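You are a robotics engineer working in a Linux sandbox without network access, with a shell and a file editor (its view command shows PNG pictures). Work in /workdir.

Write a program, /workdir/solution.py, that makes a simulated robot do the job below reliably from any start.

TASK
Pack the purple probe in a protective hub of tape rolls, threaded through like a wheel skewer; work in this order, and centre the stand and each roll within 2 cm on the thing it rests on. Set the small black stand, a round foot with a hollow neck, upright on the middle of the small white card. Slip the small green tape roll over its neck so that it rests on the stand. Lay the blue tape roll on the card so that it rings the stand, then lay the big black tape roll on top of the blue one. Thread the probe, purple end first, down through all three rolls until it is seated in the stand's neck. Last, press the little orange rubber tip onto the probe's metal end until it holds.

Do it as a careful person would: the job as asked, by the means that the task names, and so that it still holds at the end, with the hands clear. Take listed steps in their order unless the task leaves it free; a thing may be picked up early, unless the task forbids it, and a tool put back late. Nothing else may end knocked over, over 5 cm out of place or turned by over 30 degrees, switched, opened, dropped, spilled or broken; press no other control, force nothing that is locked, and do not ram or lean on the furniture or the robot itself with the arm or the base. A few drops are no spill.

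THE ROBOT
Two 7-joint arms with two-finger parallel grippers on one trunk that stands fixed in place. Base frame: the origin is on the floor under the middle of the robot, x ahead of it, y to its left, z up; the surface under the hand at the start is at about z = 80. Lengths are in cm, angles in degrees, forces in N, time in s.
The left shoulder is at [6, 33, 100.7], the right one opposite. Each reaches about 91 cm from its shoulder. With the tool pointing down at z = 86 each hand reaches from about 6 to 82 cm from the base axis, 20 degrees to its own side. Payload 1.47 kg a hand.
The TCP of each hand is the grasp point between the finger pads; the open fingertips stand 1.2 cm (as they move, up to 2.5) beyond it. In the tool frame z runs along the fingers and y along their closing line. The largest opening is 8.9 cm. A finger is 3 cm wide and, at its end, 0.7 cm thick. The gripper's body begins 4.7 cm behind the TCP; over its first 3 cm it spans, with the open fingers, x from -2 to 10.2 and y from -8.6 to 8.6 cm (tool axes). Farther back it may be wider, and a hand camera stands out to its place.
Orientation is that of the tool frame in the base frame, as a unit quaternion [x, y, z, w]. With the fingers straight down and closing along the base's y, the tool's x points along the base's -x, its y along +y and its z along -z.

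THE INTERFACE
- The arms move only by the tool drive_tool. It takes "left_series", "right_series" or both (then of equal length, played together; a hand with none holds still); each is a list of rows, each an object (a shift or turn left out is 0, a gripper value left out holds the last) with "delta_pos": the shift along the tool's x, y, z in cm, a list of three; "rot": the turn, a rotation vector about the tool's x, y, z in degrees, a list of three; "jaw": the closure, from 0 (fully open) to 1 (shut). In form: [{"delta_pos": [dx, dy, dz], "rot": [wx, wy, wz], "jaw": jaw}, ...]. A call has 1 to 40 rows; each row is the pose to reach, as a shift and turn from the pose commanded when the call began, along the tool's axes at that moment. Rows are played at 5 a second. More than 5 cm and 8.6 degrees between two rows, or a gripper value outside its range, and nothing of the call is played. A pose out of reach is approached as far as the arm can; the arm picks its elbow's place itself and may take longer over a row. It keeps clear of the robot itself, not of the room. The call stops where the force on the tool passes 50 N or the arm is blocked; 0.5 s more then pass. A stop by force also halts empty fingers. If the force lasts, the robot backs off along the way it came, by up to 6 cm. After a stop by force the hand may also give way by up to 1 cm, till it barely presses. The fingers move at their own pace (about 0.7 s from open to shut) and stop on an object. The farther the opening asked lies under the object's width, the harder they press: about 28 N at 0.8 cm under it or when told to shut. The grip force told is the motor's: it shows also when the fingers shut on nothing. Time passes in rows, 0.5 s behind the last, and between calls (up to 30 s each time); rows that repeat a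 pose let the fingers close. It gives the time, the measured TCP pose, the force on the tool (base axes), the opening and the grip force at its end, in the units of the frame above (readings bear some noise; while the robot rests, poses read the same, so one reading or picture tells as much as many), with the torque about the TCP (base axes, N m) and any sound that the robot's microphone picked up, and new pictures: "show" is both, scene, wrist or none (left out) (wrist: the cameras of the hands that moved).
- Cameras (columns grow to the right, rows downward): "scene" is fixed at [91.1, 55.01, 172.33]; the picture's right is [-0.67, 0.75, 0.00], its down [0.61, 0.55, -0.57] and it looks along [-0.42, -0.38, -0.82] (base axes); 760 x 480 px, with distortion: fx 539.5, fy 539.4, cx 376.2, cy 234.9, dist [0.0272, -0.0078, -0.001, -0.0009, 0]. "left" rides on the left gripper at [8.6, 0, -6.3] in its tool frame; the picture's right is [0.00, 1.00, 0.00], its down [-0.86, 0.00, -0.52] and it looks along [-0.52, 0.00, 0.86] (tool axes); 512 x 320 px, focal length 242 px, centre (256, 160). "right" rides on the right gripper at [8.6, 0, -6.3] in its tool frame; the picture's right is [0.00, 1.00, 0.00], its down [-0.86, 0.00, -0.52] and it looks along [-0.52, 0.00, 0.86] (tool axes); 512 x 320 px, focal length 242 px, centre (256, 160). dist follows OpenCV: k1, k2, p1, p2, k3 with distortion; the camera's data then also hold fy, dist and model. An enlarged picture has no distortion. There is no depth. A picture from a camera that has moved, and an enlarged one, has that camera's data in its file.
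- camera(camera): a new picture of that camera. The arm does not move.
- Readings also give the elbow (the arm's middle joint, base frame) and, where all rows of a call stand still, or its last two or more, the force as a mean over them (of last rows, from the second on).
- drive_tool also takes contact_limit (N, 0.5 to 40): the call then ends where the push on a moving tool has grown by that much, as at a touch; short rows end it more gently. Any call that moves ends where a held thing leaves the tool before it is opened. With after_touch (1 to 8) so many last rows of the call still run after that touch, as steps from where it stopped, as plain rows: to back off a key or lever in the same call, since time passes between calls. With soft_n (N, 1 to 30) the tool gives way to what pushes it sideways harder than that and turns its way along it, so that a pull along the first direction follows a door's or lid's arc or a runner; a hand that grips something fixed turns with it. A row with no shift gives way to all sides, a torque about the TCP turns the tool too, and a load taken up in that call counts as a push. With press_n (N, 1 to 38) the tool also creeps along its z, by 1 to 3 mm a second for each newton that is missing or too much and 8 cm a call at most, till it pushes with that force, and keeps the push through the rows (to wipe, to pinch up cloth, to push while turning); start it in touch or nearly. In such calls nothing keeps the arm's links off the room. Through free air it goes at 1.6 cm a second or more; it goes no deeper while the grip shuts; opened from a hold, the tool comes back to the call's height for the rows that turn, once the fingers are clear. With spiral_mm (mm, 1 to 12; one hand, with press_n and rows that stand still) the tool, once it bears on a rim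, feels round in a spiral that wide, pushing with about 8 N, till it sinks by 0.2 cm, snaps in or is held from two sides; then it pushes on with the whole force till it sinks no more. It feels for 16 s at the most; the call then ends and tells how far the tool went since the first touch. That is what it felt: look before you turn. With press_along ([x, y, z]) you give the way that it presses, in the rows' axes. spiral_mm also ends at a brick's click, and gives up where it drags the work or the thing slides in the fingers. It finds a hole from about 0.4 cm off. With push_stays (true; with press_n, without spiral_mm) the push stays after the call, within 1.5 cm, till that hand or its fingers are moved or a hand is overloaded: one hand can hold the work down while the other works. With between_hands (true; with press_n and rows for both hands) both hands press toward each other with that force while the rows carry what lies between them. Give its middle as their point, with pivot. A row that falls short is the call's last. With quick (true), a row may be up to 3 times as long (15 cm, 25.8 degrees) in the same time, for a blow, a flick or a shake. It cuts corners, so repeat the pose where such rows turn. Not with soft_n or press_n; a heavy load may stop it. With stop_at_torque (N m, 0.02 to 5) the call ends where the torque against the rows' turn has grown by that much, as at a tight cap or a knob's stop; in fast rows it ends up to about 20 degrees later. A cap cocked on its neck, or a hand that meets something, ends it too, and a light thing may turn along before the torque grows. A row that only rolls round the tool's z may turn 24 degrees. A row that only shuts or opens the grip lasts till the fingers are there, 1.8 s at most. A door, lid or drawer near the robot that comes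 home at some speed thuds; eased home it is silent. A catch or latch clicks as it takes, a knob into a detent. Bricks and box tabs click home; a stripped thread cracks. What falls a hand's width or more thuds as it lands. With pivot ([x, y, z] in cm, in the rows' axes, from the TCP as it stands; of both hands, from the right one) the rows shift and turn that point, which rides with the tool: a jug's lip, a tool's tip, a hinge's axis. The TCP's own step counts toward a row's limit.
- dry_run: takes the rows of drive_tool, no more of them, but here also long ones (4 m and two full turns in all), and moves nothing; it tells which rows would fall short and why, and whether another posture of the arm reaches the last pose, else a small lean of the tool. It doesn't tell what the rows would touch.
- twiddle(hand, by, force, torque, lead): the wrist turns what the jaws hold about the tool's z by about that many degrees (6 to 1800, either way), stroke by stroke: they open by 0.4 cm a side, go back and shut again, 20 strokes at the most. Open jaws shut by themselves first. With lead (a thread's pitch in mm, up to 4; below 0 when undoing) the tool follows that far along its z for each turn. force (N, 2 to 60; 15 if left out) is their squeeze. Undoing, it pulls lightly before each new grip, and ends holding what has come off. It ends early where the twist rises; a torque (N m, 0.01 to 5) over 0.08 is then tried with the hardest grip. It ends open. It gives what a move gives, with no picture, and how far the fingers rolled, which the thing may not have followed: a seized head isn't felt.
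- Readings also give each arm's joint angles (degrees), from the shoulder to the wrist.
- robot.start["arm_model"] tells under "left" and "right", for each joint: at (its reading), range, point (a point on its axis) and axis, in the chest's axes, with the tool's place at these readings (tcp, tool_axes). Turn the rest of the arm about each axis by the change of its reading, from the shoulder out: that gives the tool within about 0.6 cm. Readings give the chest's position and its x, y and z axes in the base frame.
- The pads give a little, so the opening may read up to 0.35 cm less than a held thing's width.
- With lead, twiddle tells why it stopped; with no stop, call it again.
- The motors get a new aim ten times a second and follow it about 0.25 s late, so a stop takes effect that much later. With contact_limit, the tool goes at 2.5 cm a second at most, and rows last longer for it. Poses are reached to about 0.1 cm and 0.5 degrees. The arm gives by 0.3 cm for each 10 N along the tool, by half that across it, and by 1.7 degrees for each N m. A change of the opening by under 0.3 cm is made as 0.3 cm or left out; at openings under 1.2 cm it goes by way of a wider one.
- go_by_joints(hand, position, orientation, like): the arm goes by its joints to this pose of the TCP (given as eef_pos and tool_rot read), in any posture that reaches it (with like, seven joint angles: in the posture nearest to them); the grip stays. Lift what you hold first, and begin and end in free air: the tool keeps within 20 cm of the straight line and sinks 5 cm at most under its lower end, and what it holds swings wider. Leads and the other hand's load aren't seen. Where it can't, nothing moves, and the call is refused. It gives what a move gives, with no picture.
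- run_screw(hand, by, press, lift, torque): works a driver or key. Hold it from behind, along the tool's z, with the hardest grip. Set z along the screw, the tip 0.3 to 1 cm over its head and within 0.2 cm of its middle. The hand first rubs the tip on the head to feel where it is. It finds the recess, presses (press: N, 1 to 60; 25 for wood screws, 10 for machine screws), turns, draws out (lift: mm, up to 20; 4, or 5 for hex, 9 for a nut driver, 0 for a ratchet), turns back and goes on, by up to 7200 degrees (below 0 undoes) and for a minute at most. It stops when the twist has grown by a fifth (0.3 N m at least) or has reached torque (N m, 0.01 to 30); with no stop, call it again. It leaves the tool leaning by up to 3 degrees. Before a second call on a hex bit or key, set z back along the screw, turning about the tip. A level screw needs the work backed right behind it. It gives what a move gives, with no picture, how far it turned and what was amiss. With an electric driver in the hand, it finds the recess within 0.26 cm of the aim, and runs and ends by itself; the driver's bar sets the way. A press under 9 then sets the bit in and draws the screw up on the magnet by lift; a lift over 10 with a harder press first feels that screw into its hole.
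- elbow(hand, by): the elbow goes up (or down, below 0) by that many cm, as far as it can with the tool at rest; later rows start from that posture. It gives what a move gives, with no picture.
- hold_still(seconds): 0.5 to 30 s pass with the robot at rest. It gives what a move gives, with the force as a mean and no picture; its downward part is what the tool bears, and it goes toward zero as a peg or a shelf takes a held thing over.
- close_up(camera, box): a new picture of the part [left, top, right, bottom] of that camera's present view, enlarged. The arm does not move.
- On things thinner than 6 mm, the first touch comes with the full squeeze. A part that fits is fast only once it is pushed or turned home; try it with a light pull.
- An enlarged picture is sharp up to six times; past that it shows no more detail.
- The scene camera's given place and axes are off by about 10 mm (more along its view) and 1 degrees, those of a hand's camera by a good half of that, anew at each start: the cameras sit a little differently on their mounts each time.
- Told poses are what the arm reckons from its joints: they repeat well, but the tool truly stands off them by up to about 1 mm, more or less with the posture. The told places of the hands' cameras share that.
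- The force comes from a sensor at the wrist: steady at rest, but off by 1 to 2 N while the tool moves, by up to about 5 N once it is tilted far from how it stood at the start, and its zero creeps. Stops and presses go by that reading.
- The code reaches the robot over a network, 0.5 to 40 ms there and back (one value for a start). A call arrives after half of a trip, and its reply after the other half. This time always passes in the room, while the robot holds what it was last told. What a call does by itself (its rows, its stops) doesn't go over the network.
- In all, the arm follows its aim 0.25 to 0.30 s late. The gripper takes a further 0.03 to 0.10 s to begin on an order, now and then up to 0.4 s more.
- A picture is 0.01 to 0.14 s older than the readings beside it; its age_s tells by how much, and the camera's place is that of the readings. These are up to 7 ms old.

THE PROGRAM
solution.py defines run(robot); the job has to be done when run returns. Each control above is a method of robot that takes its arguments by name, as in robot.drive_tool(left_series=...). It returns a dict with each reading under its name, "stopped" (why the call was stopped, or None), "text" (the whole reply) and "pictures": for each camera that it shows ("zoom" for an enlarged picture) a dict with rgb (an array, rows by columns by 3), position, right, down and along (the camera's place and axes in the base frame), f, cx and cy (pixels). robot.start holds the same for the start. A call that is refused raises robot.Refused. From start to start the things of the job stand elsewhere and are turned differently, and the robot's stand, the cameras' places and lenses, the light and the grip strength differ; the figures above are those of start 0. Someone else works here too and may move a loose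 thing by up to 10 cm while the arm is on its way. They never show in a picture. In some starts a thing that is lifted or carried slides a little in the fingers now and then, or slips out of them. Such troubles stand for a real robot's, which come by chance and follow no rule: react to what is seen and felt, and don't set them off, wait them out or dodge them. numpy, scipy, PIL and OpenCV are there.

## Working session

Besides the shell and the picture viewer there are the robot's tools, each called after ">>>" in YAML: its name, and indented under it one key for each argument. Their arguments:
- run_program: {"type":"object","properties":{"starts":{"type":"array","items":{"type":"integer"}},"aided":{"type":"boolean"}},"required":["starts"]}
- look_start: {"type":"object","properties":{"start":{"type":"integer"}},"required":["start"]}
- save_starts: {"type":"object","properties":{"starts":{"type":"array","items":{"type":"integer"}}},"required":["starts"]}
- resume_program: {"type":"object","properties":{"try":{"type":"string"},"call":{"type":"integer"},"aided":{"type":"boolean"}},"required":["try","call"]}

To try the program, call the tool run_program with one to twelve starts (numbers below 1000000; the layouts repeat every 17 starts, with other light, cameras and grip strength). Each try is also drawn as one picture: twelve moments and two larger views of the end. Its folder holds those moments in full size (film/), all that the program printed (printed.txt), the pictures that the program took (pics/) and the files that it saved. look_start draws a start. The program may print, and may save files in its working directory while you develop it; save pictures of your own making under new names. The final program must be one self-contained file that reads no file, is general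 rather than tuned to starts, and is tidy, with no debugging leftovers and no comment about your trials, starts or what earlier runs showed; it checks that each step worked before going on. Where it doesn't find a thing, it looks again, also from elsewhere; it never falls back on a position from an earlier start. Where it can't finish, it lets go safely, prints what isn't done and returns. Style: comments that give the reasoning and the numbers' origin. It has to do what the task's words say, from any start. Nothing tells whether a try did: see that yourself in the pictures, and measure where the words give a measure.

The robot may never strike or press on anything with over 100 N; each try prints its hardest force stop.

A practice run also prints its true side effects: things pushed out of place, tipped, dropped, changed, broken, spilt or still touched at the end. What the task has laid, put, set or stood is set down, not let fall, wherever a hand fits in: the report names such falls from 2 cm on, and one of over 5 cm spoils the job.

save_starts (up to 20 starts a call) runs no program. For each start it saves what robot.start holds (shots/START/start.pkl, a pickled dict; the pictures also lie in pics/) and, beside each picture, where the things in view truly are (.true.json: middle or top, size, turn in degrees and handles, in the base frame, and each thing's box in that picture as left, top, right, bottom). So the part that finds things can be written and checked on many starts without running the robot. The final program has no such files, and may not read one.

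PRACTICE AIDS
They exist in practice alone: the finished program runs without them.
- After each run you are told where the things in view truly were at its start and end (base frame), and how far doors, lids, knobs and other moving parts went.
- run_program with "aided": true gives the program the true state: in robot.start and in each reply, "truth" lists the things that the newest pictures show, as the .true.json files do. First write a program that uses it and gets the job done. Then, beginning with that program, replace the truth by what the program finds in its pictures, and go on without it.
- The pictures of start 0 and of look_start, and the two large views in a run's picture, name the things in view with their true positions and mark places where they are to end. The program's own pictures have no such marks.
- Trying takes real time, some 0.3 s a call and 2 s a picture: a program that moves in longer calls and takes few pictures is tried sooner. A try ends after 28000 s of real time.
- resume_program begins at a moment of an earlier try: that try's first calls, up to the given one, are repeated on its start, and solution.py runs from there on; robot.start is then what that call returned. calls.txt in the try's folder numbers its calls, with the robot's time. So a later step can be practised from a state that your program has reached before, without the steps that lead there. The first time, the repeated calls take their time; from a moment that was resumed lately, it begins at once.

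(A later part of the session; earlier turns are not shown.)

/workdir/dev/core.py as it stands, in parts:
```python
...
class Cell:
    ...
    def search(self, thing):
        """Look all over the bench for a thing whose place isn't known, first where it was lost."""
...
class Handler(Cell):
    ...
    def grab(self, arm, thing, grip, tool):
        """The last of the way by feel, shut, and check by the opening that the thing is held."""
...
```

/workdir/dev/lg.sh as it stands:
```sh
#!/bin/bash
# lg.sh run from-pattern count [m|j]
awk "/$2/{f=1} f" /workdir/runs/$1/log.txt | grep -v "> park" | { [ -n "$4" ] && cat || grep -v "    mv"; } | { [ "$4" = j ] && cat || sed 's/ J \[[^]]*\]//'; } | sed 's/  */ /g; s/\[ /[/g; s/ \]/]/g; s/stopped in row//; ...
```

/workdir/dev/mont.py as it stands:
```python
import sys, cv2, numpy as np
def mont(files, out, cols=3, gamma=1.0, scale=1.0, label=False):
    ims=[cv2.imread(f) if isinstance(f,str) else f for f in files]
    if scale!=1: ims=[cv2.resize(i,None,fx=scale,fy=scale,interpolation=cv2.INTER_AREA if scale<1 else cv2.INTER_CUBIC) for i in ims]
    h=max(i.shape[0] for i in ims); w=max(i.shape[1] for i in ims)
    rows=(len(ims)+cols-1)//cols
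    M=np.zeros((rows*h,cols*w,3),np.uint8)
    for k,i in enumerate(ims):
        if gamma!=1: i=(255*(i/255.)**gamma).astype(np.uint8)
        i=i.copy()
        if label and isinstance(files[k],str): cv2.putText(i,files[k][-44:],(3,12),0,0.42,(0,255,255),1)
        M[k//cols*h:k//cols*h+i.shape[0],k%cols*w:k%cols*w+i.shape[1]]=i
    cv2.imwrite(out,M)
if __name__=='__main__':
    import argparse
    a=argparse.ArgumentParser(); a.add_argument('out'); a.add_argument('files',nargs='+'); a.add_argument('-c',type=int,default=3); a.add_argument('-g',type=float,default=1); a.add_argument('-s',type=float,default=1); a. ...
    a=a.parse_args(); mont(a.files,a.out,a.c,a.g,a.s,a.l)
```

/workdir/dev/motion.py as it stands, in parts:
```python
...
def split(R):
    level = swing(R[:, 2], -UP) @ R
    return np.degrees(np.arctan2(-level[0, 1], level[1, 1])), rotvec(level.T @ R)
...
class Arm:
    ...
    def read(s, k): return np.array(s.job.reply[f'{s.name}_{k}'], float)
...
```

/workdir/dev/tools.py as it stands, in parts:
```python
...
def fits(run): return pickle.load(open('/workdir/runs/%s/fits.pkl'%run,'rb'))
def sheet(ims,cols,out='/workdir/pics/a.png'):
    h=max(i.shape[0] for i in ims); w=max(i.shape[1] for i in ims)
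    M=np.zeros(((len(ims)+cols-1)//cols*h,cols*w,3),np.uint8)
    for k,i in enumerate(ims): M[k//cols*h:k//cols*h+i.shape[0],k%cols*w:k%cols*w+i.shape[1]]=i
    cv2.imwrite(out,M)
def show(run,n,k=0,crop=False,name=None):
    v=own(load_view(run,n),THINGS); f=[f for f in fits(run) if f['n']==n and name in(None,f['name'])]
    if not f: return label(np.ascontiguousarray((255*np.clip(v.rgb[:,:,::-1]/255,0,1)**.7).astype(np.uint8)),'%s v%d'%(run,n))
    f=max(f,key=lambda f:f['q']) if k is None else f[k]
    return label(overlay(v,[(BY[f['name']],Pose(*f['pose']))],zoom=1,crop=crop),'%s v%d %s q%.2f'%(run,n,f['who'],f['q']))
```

```bash
cd /workdir/dev; awk '/c244 > pick probe/{f=1} f' ../runs/019_start6/log.txt | grep -A400 "grab" | grep -v "agree\|plan_yaw" | sed 's/ J \[[^]]*\]//; s/  */ /g; s/ moved \[[^]]*\]//; s/^ *[0-9.]* c/c/' | head -42 | cut -c1-130; python3 - <<'EOF'
from tools import *
r='019_start6'
F=fits(r)
ns=sorted({f['n'] for f in F if f['who']=='look_in_hand' and f['name']=='probe'})
print(ns)
sheet([show(r,77,0),show(r,77,None),show(r,78,0)]+[show(r,n,None) for n in ns[4:7]],3)
EOF
```

```text
c249 > grab left probe 
c250 mv l 15 contact=5 [42.06 18.2 83.02] w 4.0 F [ 0.3 -1.7 0. ] 
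c251 mv l 2 [42.06 18.2 83.01] w 1.61 F [ 0.2 -1.5 0.1] 
c252 mv l 3 [42.12 18.19 84.05] w 1.61 F [ 0.4 -1.7 -0.5] 
c252 -> True
c252 > set_down left 
c252 -> 240
c252 > inspect_support left stand 
c253 mv l 25 [44.43 -6.94 96.49] w 1.61 F [-0.4 1.9 -1.2] 
c254 fit v92 confirm stand q 0.34 [44.12 -7.47 82.82] tilt 0.0 ERR [-0.18 -0.17 0.02] ttilt 0
c254 fit v92 confirm stand q 0.60 [44.17 -7.58 86.02] tilt 0.9 ERR [-0.13 -0.28 3.22] ttilt 0
c256 fit v94 confirm stand q 0.38 [44.13 -6.75 82.72] tilt 0.0 ERR [-0.17 0.55 -0.08] ttilt 0
c256 fit v94 confirm stand q 0.41 [44.2 -6.91 83.19] tilt 3.8 ERR [-0.1 0.39 0.39] ttilt 0
c257 fit v95 confirm stand q 0.33 [70.71 8.8 82.72] tilt 0.0 ERR [26.41 16.1 -0.08] ttilt 0
c257 fit v95 confirm stand q 0.35 [70.07 8.45 83.22] tilt 0.9 ERR [25.77 15.75 0.42] ttilt 0
c258 fit v96 confirm stand q 0.25 [69.64 -1.32 82.72] tilt 0.0 ERR [25.34 5.98 -0.08] ttilt 0
c258 fit v96 confirm stand q 0.30 [68.92 -1.66 83.61] tilt 4.3 ERR [24.62 5.64 0.81] ttilt 0
c259 mv l 5 [ 42.99 -9.4 106.56] w 1.61 F [-0.4 1.8 -1.6] 
c260 fit v97 confirm stand q 0.34 [44.22 -7.49 82.82] tilt 0.0 ERR [-0.08 -0.19 0.02] ttilt 0
c260 fit v97 confirm stand q 0.81 [44.21 -7.31 83.11] tilt 2.9 ERR [-0.09 -0.01 0.31] ttilt 0
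c261 mv l 4 [43.02 -9.38 96.83] w 1.61 F [-0.8 2. -1.4] 
c262 fit v98 look_in_hand probe q 0.77 [44.22 -7.37 95. ] tilt 1.3 ERR [ 0.12 0.13 -0.2 ] ttilt 0
c263 mv l 1 [42.88 -9.47 96.87] w 1.61 F [-0.5 1.8 -1.5] 
c264 mv l 35 contact=3.0 [42.89 -9.46 93.59] w 1.61 F [-0.5 1.9 0. ] stopped in row 15 (left hand): TOUCH; the commanded 
c265 mv l 3 [42.89 -9.42 96.88] w 1.61 F [-0.5 2.1 -1.4] 
c265 -> 240
c265 > inspect_support left stand 
c266 mv l 2 [44.32 -6.81 96.83] w 1.61 F [-0.6 1.9 -1.3] 
c267 fit v99 confirm stand q 0.79 [44.26 -7.3 83.11] tilt 2.9 ERR [-0.04 0. 0.31] ttilt 0
c267 fit v99 confirm stand q 0.74 [43.83 -6.96 83.4 ] tilt 12.3 ERR [-0.47 0.34 0.6 ] ttilt 0
c268 mv l 2 [43. -9.47 96.79] w 1.61 F [-0.5 1.9 -1.6] 
c269 fit v100 look_in_hand probe q 0.83 [44.24 -7.39 95. ] tilt 0.1 ERR [ 0.14 0.21 -0.2 ] ttilt 1
c270 mv l 1 [42.9 -9.47 96.9 ] w 1.61 F [-0.6 2. -1.4] 
c271 mv l 35 contact=3.0 [42.91 -9.47 93.58] w 1.61 F [-0.4 1.8 0.3] stopped in row 15 (left hand): TOUCH; the commanded 
c272 mv l 3 [42.93 -9.47 96.84] w 1.61 F [-0.8 1.8 -1.5] 
c272 -> 240
c272 > inspect_support left stand 
c273 mv l 2 [44.39 -6.87 96.86] w 1.61 F [-0.5 1.6 -1.3] 
c274 fit v101 confirm stand q 0.82 [44.27 -7.31 83.11] tilt 2.9 ERR [-0.03 -0.01 0.31] ttilt 0
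c274 fit v101 confirm stand q 0.80 [44.41 -7.11 83.04] tilt 2.5 ERR [0.11 0.19 0.24] ttilt 0
c275 mv l 2 [43. -9.47 96.88] w 1.61 F [-0.4 2. -1.1] 
c276 fit v102 look_in_hand probe q 0.83 [44.29 -7.42 95.11] tilt 0.2 ERR [ 0.19 0.18 -0.19] ttilt 1
[77, 78, 79, 80, 98, 100, 102, 104, 117, 119, 121, 123, 147, 149, 151, 153, 166, 168, 170, 172, 196, 198, 200, 202, 215, 217, 219, 221, 234, 236, 238, 240, 275, 277, 279, 281, 294, 296, 298, 300, 313, 315, 317, 319, 332, 334, 336, 338]
```

View /workdir/pics/a.png

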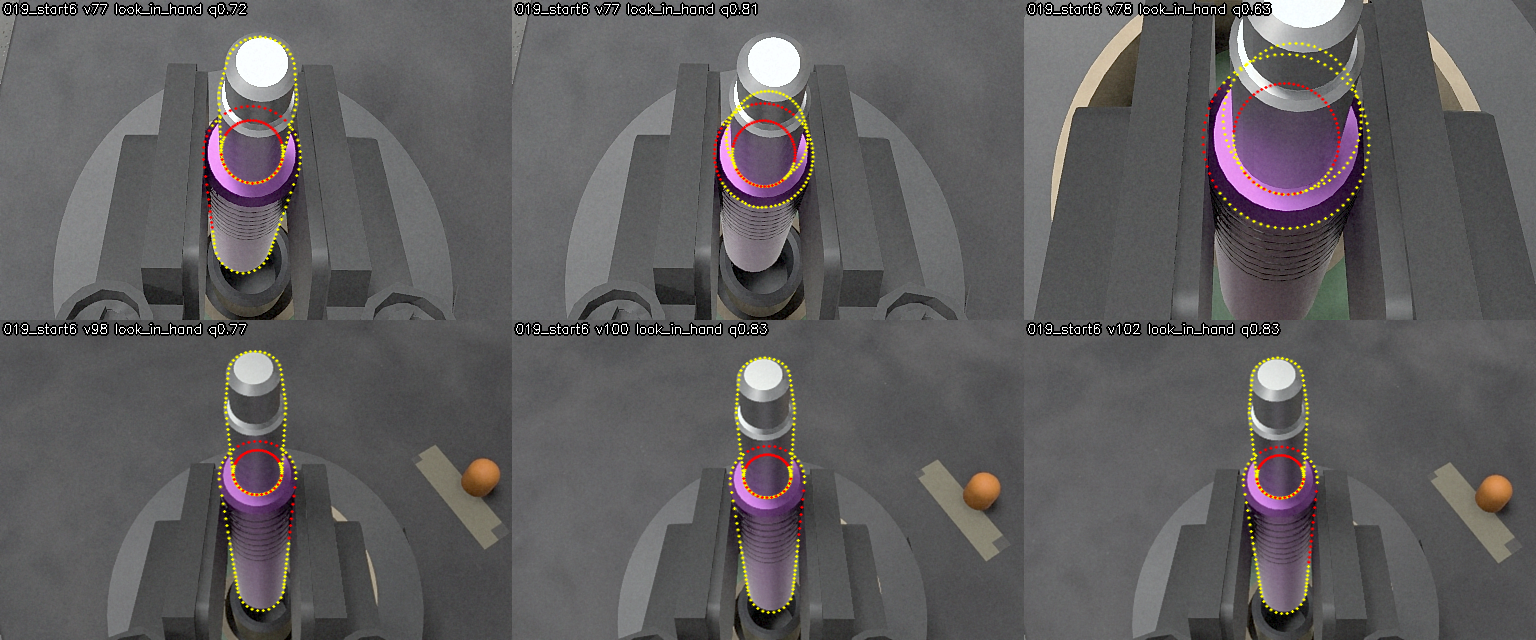

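```bash
cd /workdir/dev; python3 - <<'EOF'
from tools import *
r='019_start6'
sheet([show(r,92,0),show(r,97,0),show(r,97,1),show(r,99,0),show(r,65,0),show(r,76,0)],3)
EOF
```

```text
(no output)
```

View /workdir/pics/a.png

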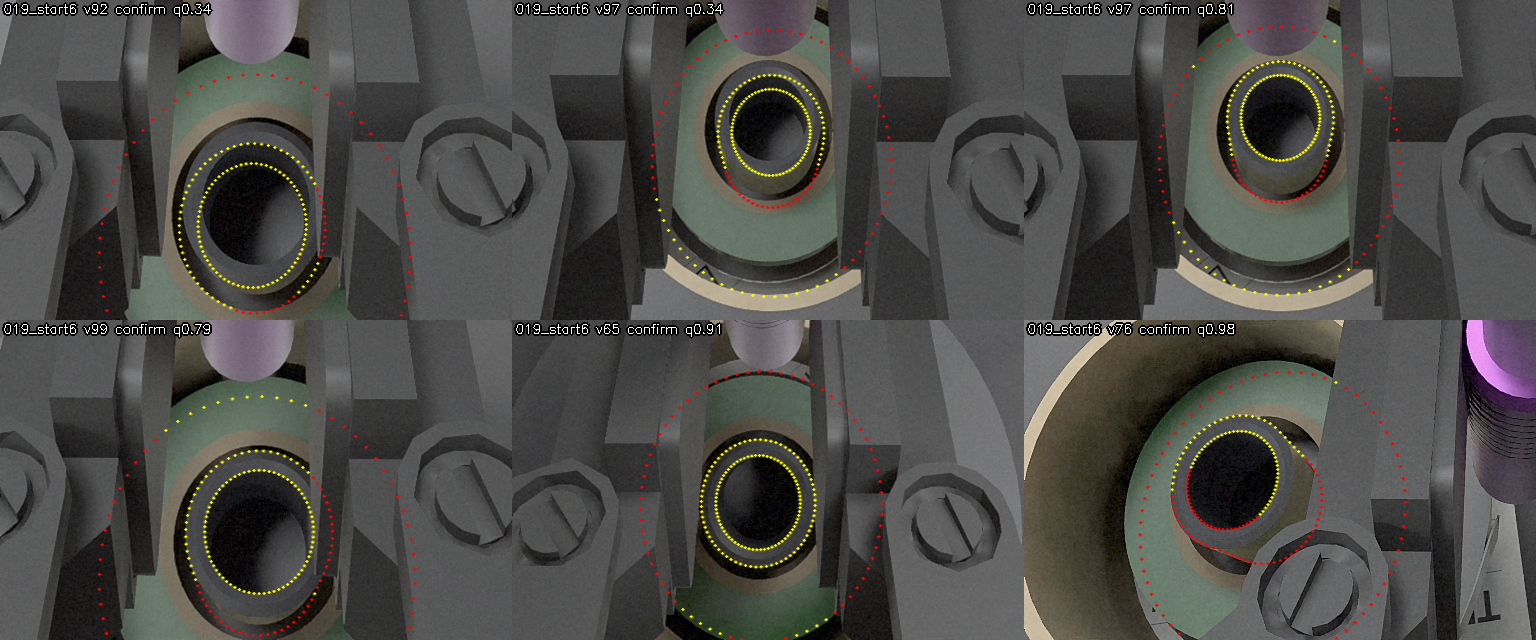

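```bash
cd /workdir/dev; python3 - <<'EOF'
from tools import *
import os
for r in sorted(os.listdir('../runs')):
    if r[:3] in('016','018') and os.path.exists('../runs/%s/fits.pkl'%r):
        F=fits(r); out={}
        for f in F:
            if f['who']=='look_in_hand': out.setdefault(f['name'],{}).setdefault(f['n'],[]).append(f['q'])
        print(r,{k[:5]:['%.2f'%q[0]+('>%.2f'%max(q) if len(q)>1 else '') for q in v.values()] for k,v in out.items()})
EOF
cat t_plan.py; ./lg.sh 019_start0 "FORCED DROP blue" 40 | grep -v agree| cut -c1-130; ./lg.sh 019_start5 "FORCED DROP probe" 14 | grep -v agree| cut -c1-130;  ./lg.sh 019_start7 "FORCED DROP green" 30 | grep -v agree| cut -c1-130
```

```text
016_start1 {'green': ['1.00']}
016_start12 {'green': ['1.00'], 'blue ': ['0.97'], 'black': ['0.98'], 'probe': ['0.92'], 'rubbe': ['1.00', '0.91', '1.00', '1.00', '1.00']}
016_start15 {'green': ['1.00'], 'blue ': ['0.99'], 'black': ['0.89'], 'probe': ['0.90'], 'rubbe': ['1.00', '1.00', '1.00', '1.00', '1.00', '1.00', '1.00', '0.96', '1.00', '1.00', '1.00', '0.98']}
016_start16 {'green': ['0.98'], 'blue ': ['0.97'], 'black': ['0.95'], 'probe': ['0.90'], 'rubbe': ['0.99', '1.00', '0.91']}
016_start3 {'green': ['1.00'], 'blue ': ['0.97'], 'black': ['0.95'], 'probe': ['0.68>0.72'], 'rubbe': ['0.93', '0.89', '0.92']}
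016_start4 {'green': ['1.00'], 'blue ': ['0.98'], 'black': ['0.97'], 'probe': ['0.88'], 'rubbe': ['1.00', '0.93', '0.95', '0.98']}
016_start6 {'green': ['0.98'], 'blue ': ['0.96'], 'black': ['0.96']}
016_start8 {'green': ['0.98'], 'blue ': ['0.95']}
018_start1 {'green': ['0.98'], 'blue ': ['0.98'], 'black': ['0.95'], 'probe': ['0.85'], 'rubbe': ['1.00', '0.99', '0.99', '1.00']}
018_start12 {'green': ['1.00'], 'blue ': ['0.96'], 'black': ['0.97'], 'probe': ['0.92'], 'rubbe': ['0.96', '0.97']}
018_start15 {'green': ['1.00'], 'blue ': ['0.99'], 'black': ['0.88'], 'probe': ['0.90'], 'rubbe': ['1.00', '1.00', '1.00', '0.98', '1.00']}
018_start3 {'green': ['1.00'], 'blue ': ['0.97'], 'black': ['0.96'], 'probe': ['0.68>0.69'], 'rubbe': ['1.00', '0.82']}
018_start6 {'green': ['0.97'], 'blue ': ['0.99'], 'black': ['0.98'], 'probe': ['0.44>0.60', '0.68>0.79', '0.43>0.79', '0.37>0.41']}
018_start8 {'green': ['0.98'], 'blue ': ['0.97'], 'black': ['0.95'], 'probe': ['0.81'], 'rubbe': ['1.00', '0.99', '1.00']}
from tools import *
import time
np.set_printoptions(suppress=True,precision=1,linewidth=200)
class R: pass
for s in range(17):
    r=R(); r.start=pickle.load(open('/workdir/shots/%d/start.pkl'%s,'rb')); j=Job(r); T={}
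    for f in glob.glob('/workdir/shots/%d/pics/*.true.json'%s):
        d=json.load(open(f))
        for t in (d if isinstance(d,list) else d.get('things',[])): T[t['name']]=t
    for t in j.things: t.pose=truth_pose(t,T)
    k=[t for n,t in T.items() if 'stop' in n or 'knob' in n]
    kp=np.array([j.tip.pose.p[0]+11.3,j.tip.pose.p[1]+36.9,80]); j.fixtures=[(a,p+kp) for a,p in FIXTURES]
    out=[]; c=j.card.pose.p; t0=time.time()
    for t,seat,lift in zip(j.things[1:],(0.1,1.4,0.1,2.6,0.9,12.7),(3,5.2,6.5,4,7.5,3.5)):
        try:
            arm,tool,grip,op=j.plan_grasp(t,c+(seat+lift)*UP); ih=tool.inverse@t.pose
            st=min(arm.strain(arm.posture(holding(ih,c+(seat+lift)*UP,y))) for y in range(0,360,15))
            out.append('%s %s g%d o%.1f t%3.0f r%2.0f s%.1f/%.1f'%(t.name[:3],arm.name[0],t.grips.index(grip),op,angle(ih.axis,-UP),np.degrees(np.arcsin(abs(tool.R[2,1]))),arm.strain(arm.posture(tool)),st))
        except Setback as e: out.append(t.name+' NONE')
        t.pose=Pose(c+seat*UP)
    print('%2d'%s,'|'.join(out),'%.0fs'%(time.time()-t0))
c124 FORCED DROP blue roll 5.1
c125 < set_down RAISED Setback('dropped')
c125 > search blue roll
c127 > examine blue roll 
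c133 v51 <genexpr> blue roll q 0.73 [62.25 9.28 83.91] tilt 30.4 ERR [0.05 0.08 0.01] ttilt 32
c133 v51 <genexpr> blue roll q 0.73 [62.25 9.28 83.91] tilt 30.4 ERR [0.05 0.08 0.01] ttilt 32
c133 v51 <genexpr> blue roll q 0.74 [62.25 9.28 83.91] tilt 30.4 ERR [0.05 0.08 0.01] ttilt 32
c133 v51 <genexpr> blue roll q 0.73 [62.25 9.28 83.91] tilt 30.4 ERR [0.05 0.08 0.01] ttilt 32
c133 -> True
c133 > pick blue roll 
c133 > plan_grasp blue roll 
c133 < plan_grasp RAISED NoRoom('there is no room for the hand')
c133 < pick RAISED NoRoom('there is no room for the hand')
c133 > set_aside blue roll
c133 > pick blue roll
c133 > plan_grasp blue roll 
c133 < plan_grasp RAISED NoRoom('there is no room for the hand')
c133 < pick RAISED NoRoom('there is no room for the hand')
c133 > set_aside green roll 
c133 > pick green roll
c133 > plan_grasp green roll 
c133 grasp left [55.88 7.83 83.91] -163.49631828834137 [0. -0. -0.] 1.65 8.9 cpu 1.1
c136 v52 confirm green roll q 0.97 [55.87 7.83 82.32] tilt 0.0 ERR [-0.03 0.03 0.02] ttilt 0
c136 v52 confirm green roll q 0.99 [55.87 7.83 82.32] tilt 0.6 ERR [-0.03 0.03 0.02] ttilt 0
c138 v53 confirm green roll q 0.93 [55.86 7.83 82.31] tilt 0.0 ERR [-0.04 0.03 0.01] ttilt 0
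c138 v53 confirm green roll q 0.92 [55.91 7.85 82.45] tilt 1.1 ERR [0.01 0.05 0.15] ttilt 0
c138 > grab left green roll 
c141 -> True
c141 > put_down left
c145 > release left
c147 > search green roll
c150 v55 confirm green roll q 1.00 [43.36 19.93 80.97] tilt 0.0 ERR [0.06 0.13 0.07] ttilt 0
c150 v55 confirm green roll q 1.00 [43.37 19.93 81.02] tilt 0.8 ERR [0.07 0.13 0.12] ttilt 0
c150 > set_aside blue roll 
c150 > pick blue roll
c150 > plan_grasp blue roll 
c166 FORCED DROP probe 5.8
c167 < set_down RAISED Setback('dropped')
c167 > search probe
c172 > examine probe 
c178 -> False
c178 > examine probe 
c182 v64 <genexpr> probe q 0.54 [69.13 6.99 80.53] tilt 25.6 ERR [-2.67 2.09 -0.27] ttilt 90
c182 v64 <genexpr> probe q 0.56 [69.18 6.95 80.06] tilt 26.7 ERR [-2.62 2.05 -0.74] ttilt 90
c182 v64 <genexpr> probe q 0.58 [69.08 7.04 81.48] tilt 24.2 ERR [-2.72 2.14 0.68] ttilt 90
c182 v64 <genexpr> probe q 0.49 [69.82 6.41 79.25] tilt 164.2 ERR [-1.98 1.51 -1.55] ttilt 90
c80 FORCED DROP green roll 2.5
c81 < set_down RAISED Setback('dropped')
c81 > search green roll
c85 > examine green roll 
c94 v41 <genexpr> green roll q 0.24 [40.83 5.12 84.22] tilt 36.2 ERR [1.03 -1.98 1.12] ttilt 90
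c94 v41 <genexpr> green roll q 0.23 [41. 5.71 84.29] tilt 40.0 ERR [1.2 -1.39 1.19] ttilt 90
c94 v41 <genexpr> green roll q 0.24 [40.85 5.11 84.23] tilt 35.8 ERR [1.05 -1.99 1.13] ttilt 90
c94 v41 <genexpr> green roll q 0.23 [41.01 5.71 84.3] tilt 39.6 ERR [1.21 -1.39 1.2] ttilt 90
c94 -> False
c94 > examine green roll 
c103 v45 <genexpr> green roll q 0.22 [41.63 6.05 84.89] tilt 39.3 ERR [1.83 -1.05 1.79] ttilt 90
c103 v45 <genexpr> green roll q 0.20 [41.37 5.96 84.64] tilt 34.7 ERR [1.57 -1.14 1.54] ttilt 90
c103 v45 <genexpr> green roll q 0.20 [41.36 5.95 84.63] tilt 34.8 ERR [1.56 -1.15 1.53] ttilt 90
c103 v45 <genexpr> green roll q 0.20 [41.55 5.91 85.16] tilt 4.4 ERR [1.75 -1.19 2.06] ttilt 90
c103 -> False
c109 v48 confirm green roll q 0.48 [72.13 4.37 80.89] tilt 0.0 ERR [32.33 -2.73 -2.21] ttilt 90
c109 v48 confirm green roll q 0.46 [72.2 4.23 81.55] tilt 11.6 ERR [32.4 -2.87 -1.55] ttilt 90
c110 v49 confirm green roll q 0.31 [39.22 7.78 80.89] tilt 0.0 ERR [-0.58 0.68 -2.21] ttilt 90
c110 v49 confirm green roll q 0.36 [39.71 7.33 81.37] tilt 10.0 ERR [-0.09 0.23 -1.73] ttilt 90
c110 > examine green roll 
c116 v52 <genexpr> green roll q 0.25 [63.55 -52.88 86.88] tilt 30.6 ERR [23.75 -59.98 3.78] ttilt 90
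```

```bash
cd /workdir/dev; python3 - <<'EOF'
from tools import *
sheet([show('019_start0',51,None,crop=False),show('019_start5',61,None),show('019_start5',63,None),show('019_start5',64,None),show('019_start7',38,None),show('019_start7',40,None)],3)
EOF
./lg.sh 019_start7 "FORCED DROP green" 400 | grep -v agree| cut -c1-130 | tail -12
```

```text
c150 v69 <genexpr> green roll q 0.17 [65.14 55.98 83.99] tilt 29.0 ERR [25.34 48.88 0.89] ttilt 90
c150 -> True
c150 > pick green roll 
c150 > plan_grasp green roll 
c150 < plan_grasp RAISED NoRoom('there is no room for the hand')
c150 < pick RAISED NoRoom('there is no room for the hand')
c150 > set_aside green roll
c150 > pick green roll
c150 > plan_grasp green roll 
c150 < plan_grasp RAISED NoRoom('there is no room for the hand')
c150 < pick RAISED NoRoom('there is no room for the hand')
c150 < set_aside RAISED Stuck('no hand gets at the green roll')
```

View /workdir/pics/a.png

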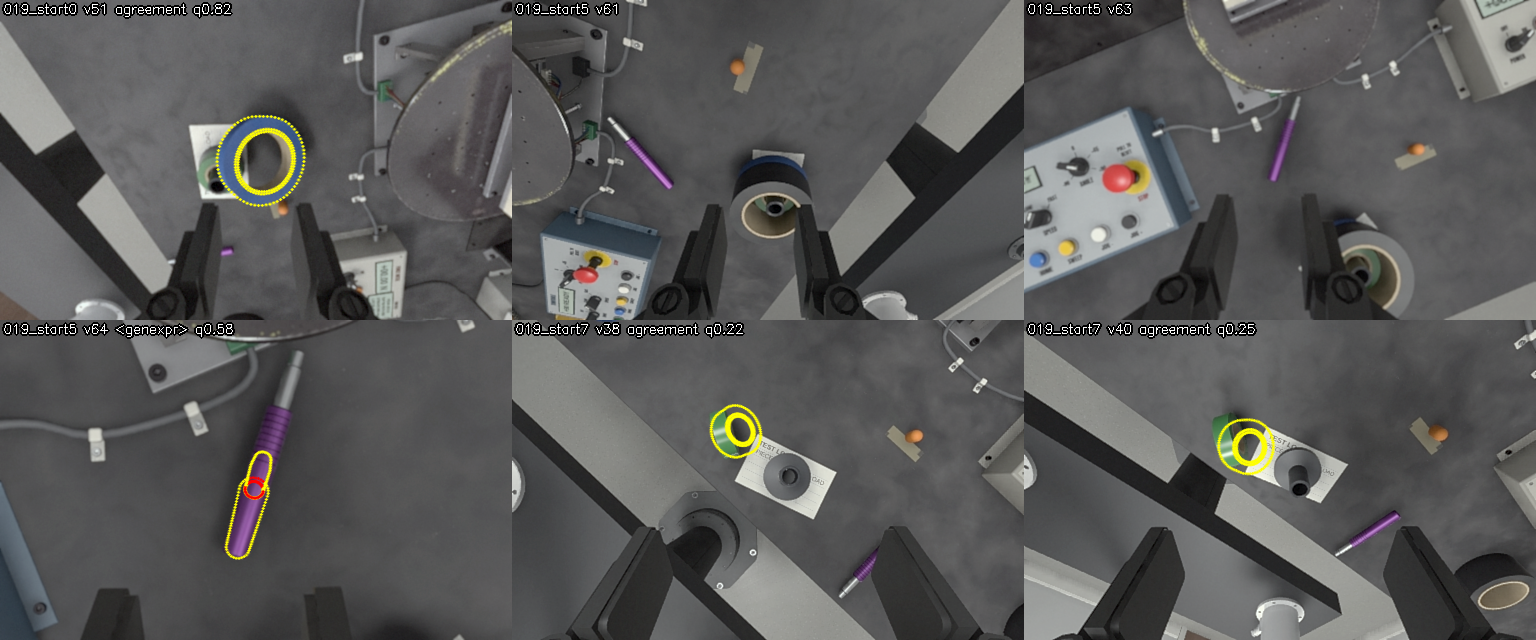

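```bash
cd /workdir/dev; python3 - <<'EOF'
import glob,re,os
for f in sorted(glob.glob('../runs/*/log.txt')):
    L=open(f).read().split('\n'); grab=None
    for i,l in enumerate(L):
        if '> grab' in l: grab=(i,l)
        if 'left the tool' in l and grab:
            g=[x for x in L[grab[0]:i] if ' mv ' in x]
            pos=lambda s: re.search(r'\[([^]]*)\]',s).group(1).split()
            print(f.split('/')[2],grab[1].split('grab')[1].strip(),'from',pos(g[0]),'at',pos(l),'dt %.1f'%(float(l.split()[0])-float(g[1].split()[0])),'moves',len(g)-1)
EOF
grep -h "agree" ../runs/019_start7/log.txt | tail -4; ls ../runs | wc -l
```

```text
014_start2 right rubber tip from ['62.99', '-1.87', '82.89'] at ['52.06', '4.7', '96.53'] dt 4.7 moves 2
015_start1 left stand from ['57.27', '3.1', '85.25'] at ['57.25', '3.02', '88.29'] dt 1.7 moves 1
015_start1 right rubber tip from ['58.09', '-11.98', '82.8'] at ['56.67', '-14.42', '92.82'] dt 64.7 moves 54
015_start1 right rubber tip from ['58.09', '-11.98', '82.8'] at ['56.53', '-14.55', '92.82'] dt 66.2 moves 55
015_start4 left stand from ['62.72', '12.5', '85.24'] at ['54.04', '8.13', '91.36'] dt 3.5 moves 2
015_start5 left blue roll from ['49.97', '14.16', '84.31'] at ['50.69', '11.42', '91.85'] dt 3.4 moves 2
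016_start1 left blue roll from ['46.53', '19.34', '84.28'] at ['43.46', '-11.58', '90.77'] dt 5.9 moves 2
016_start6 left green roll from ['48.54', '12.29', '82.52'] at ['48.51', '12.26', '85.51'] dt 1.9 moves 1
016_start6 left green roll from ['48.54', '12.29', '82.52'] at ['48.54', '12.24', '85.95'] dt 2.4 moves 2
016_start6 left probe from ['36.59', '-15.', '83.09'] at ['48.12', '20.51', '108.1'] dt 8.4 moves 3
018_start1 left stand from ['57.24', '2.96', '85.29'] at ['51.67', '-4.55', '91.26'] dt 3.5 moves 2
018_start12 right rubber tip from ['67.97', '-7.17', '82.8'] at ['60.11', '1.56', '92.08'] dt 3.4 moves 2
018_start8 right black roll from ['49.31', '-42.86', '84.7'] at ['50.99', '-23.76', '91.'] dt 8.2 moves 4
019_start6 left probe from ['42.34', '13.38', '83.05'] at ['42.27', '13.39', '96.54'] dt 3.7 moves 2
019_start6 left probe from ['42.4', '13.25', '83.02'] at ['42.4', '13.28', '95.58'] dt 3.5 moves 2
019_start6 left probe from ['42.37', '13.38', '83.01'] at ['42.38', '13.33', '91.24'] dt 3.2 moves 2
019_start6 left probe from ['42.31', '12.89', '82.96'] at ['42.26', '12.95', '90.75'] dt 3.0 moves 2
 468.4 c150       agree 0.63
 468.4 c150       agree 0.19
 468.4 c150       agree 0.17
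 468.4 c150       agree 0.18
46
```

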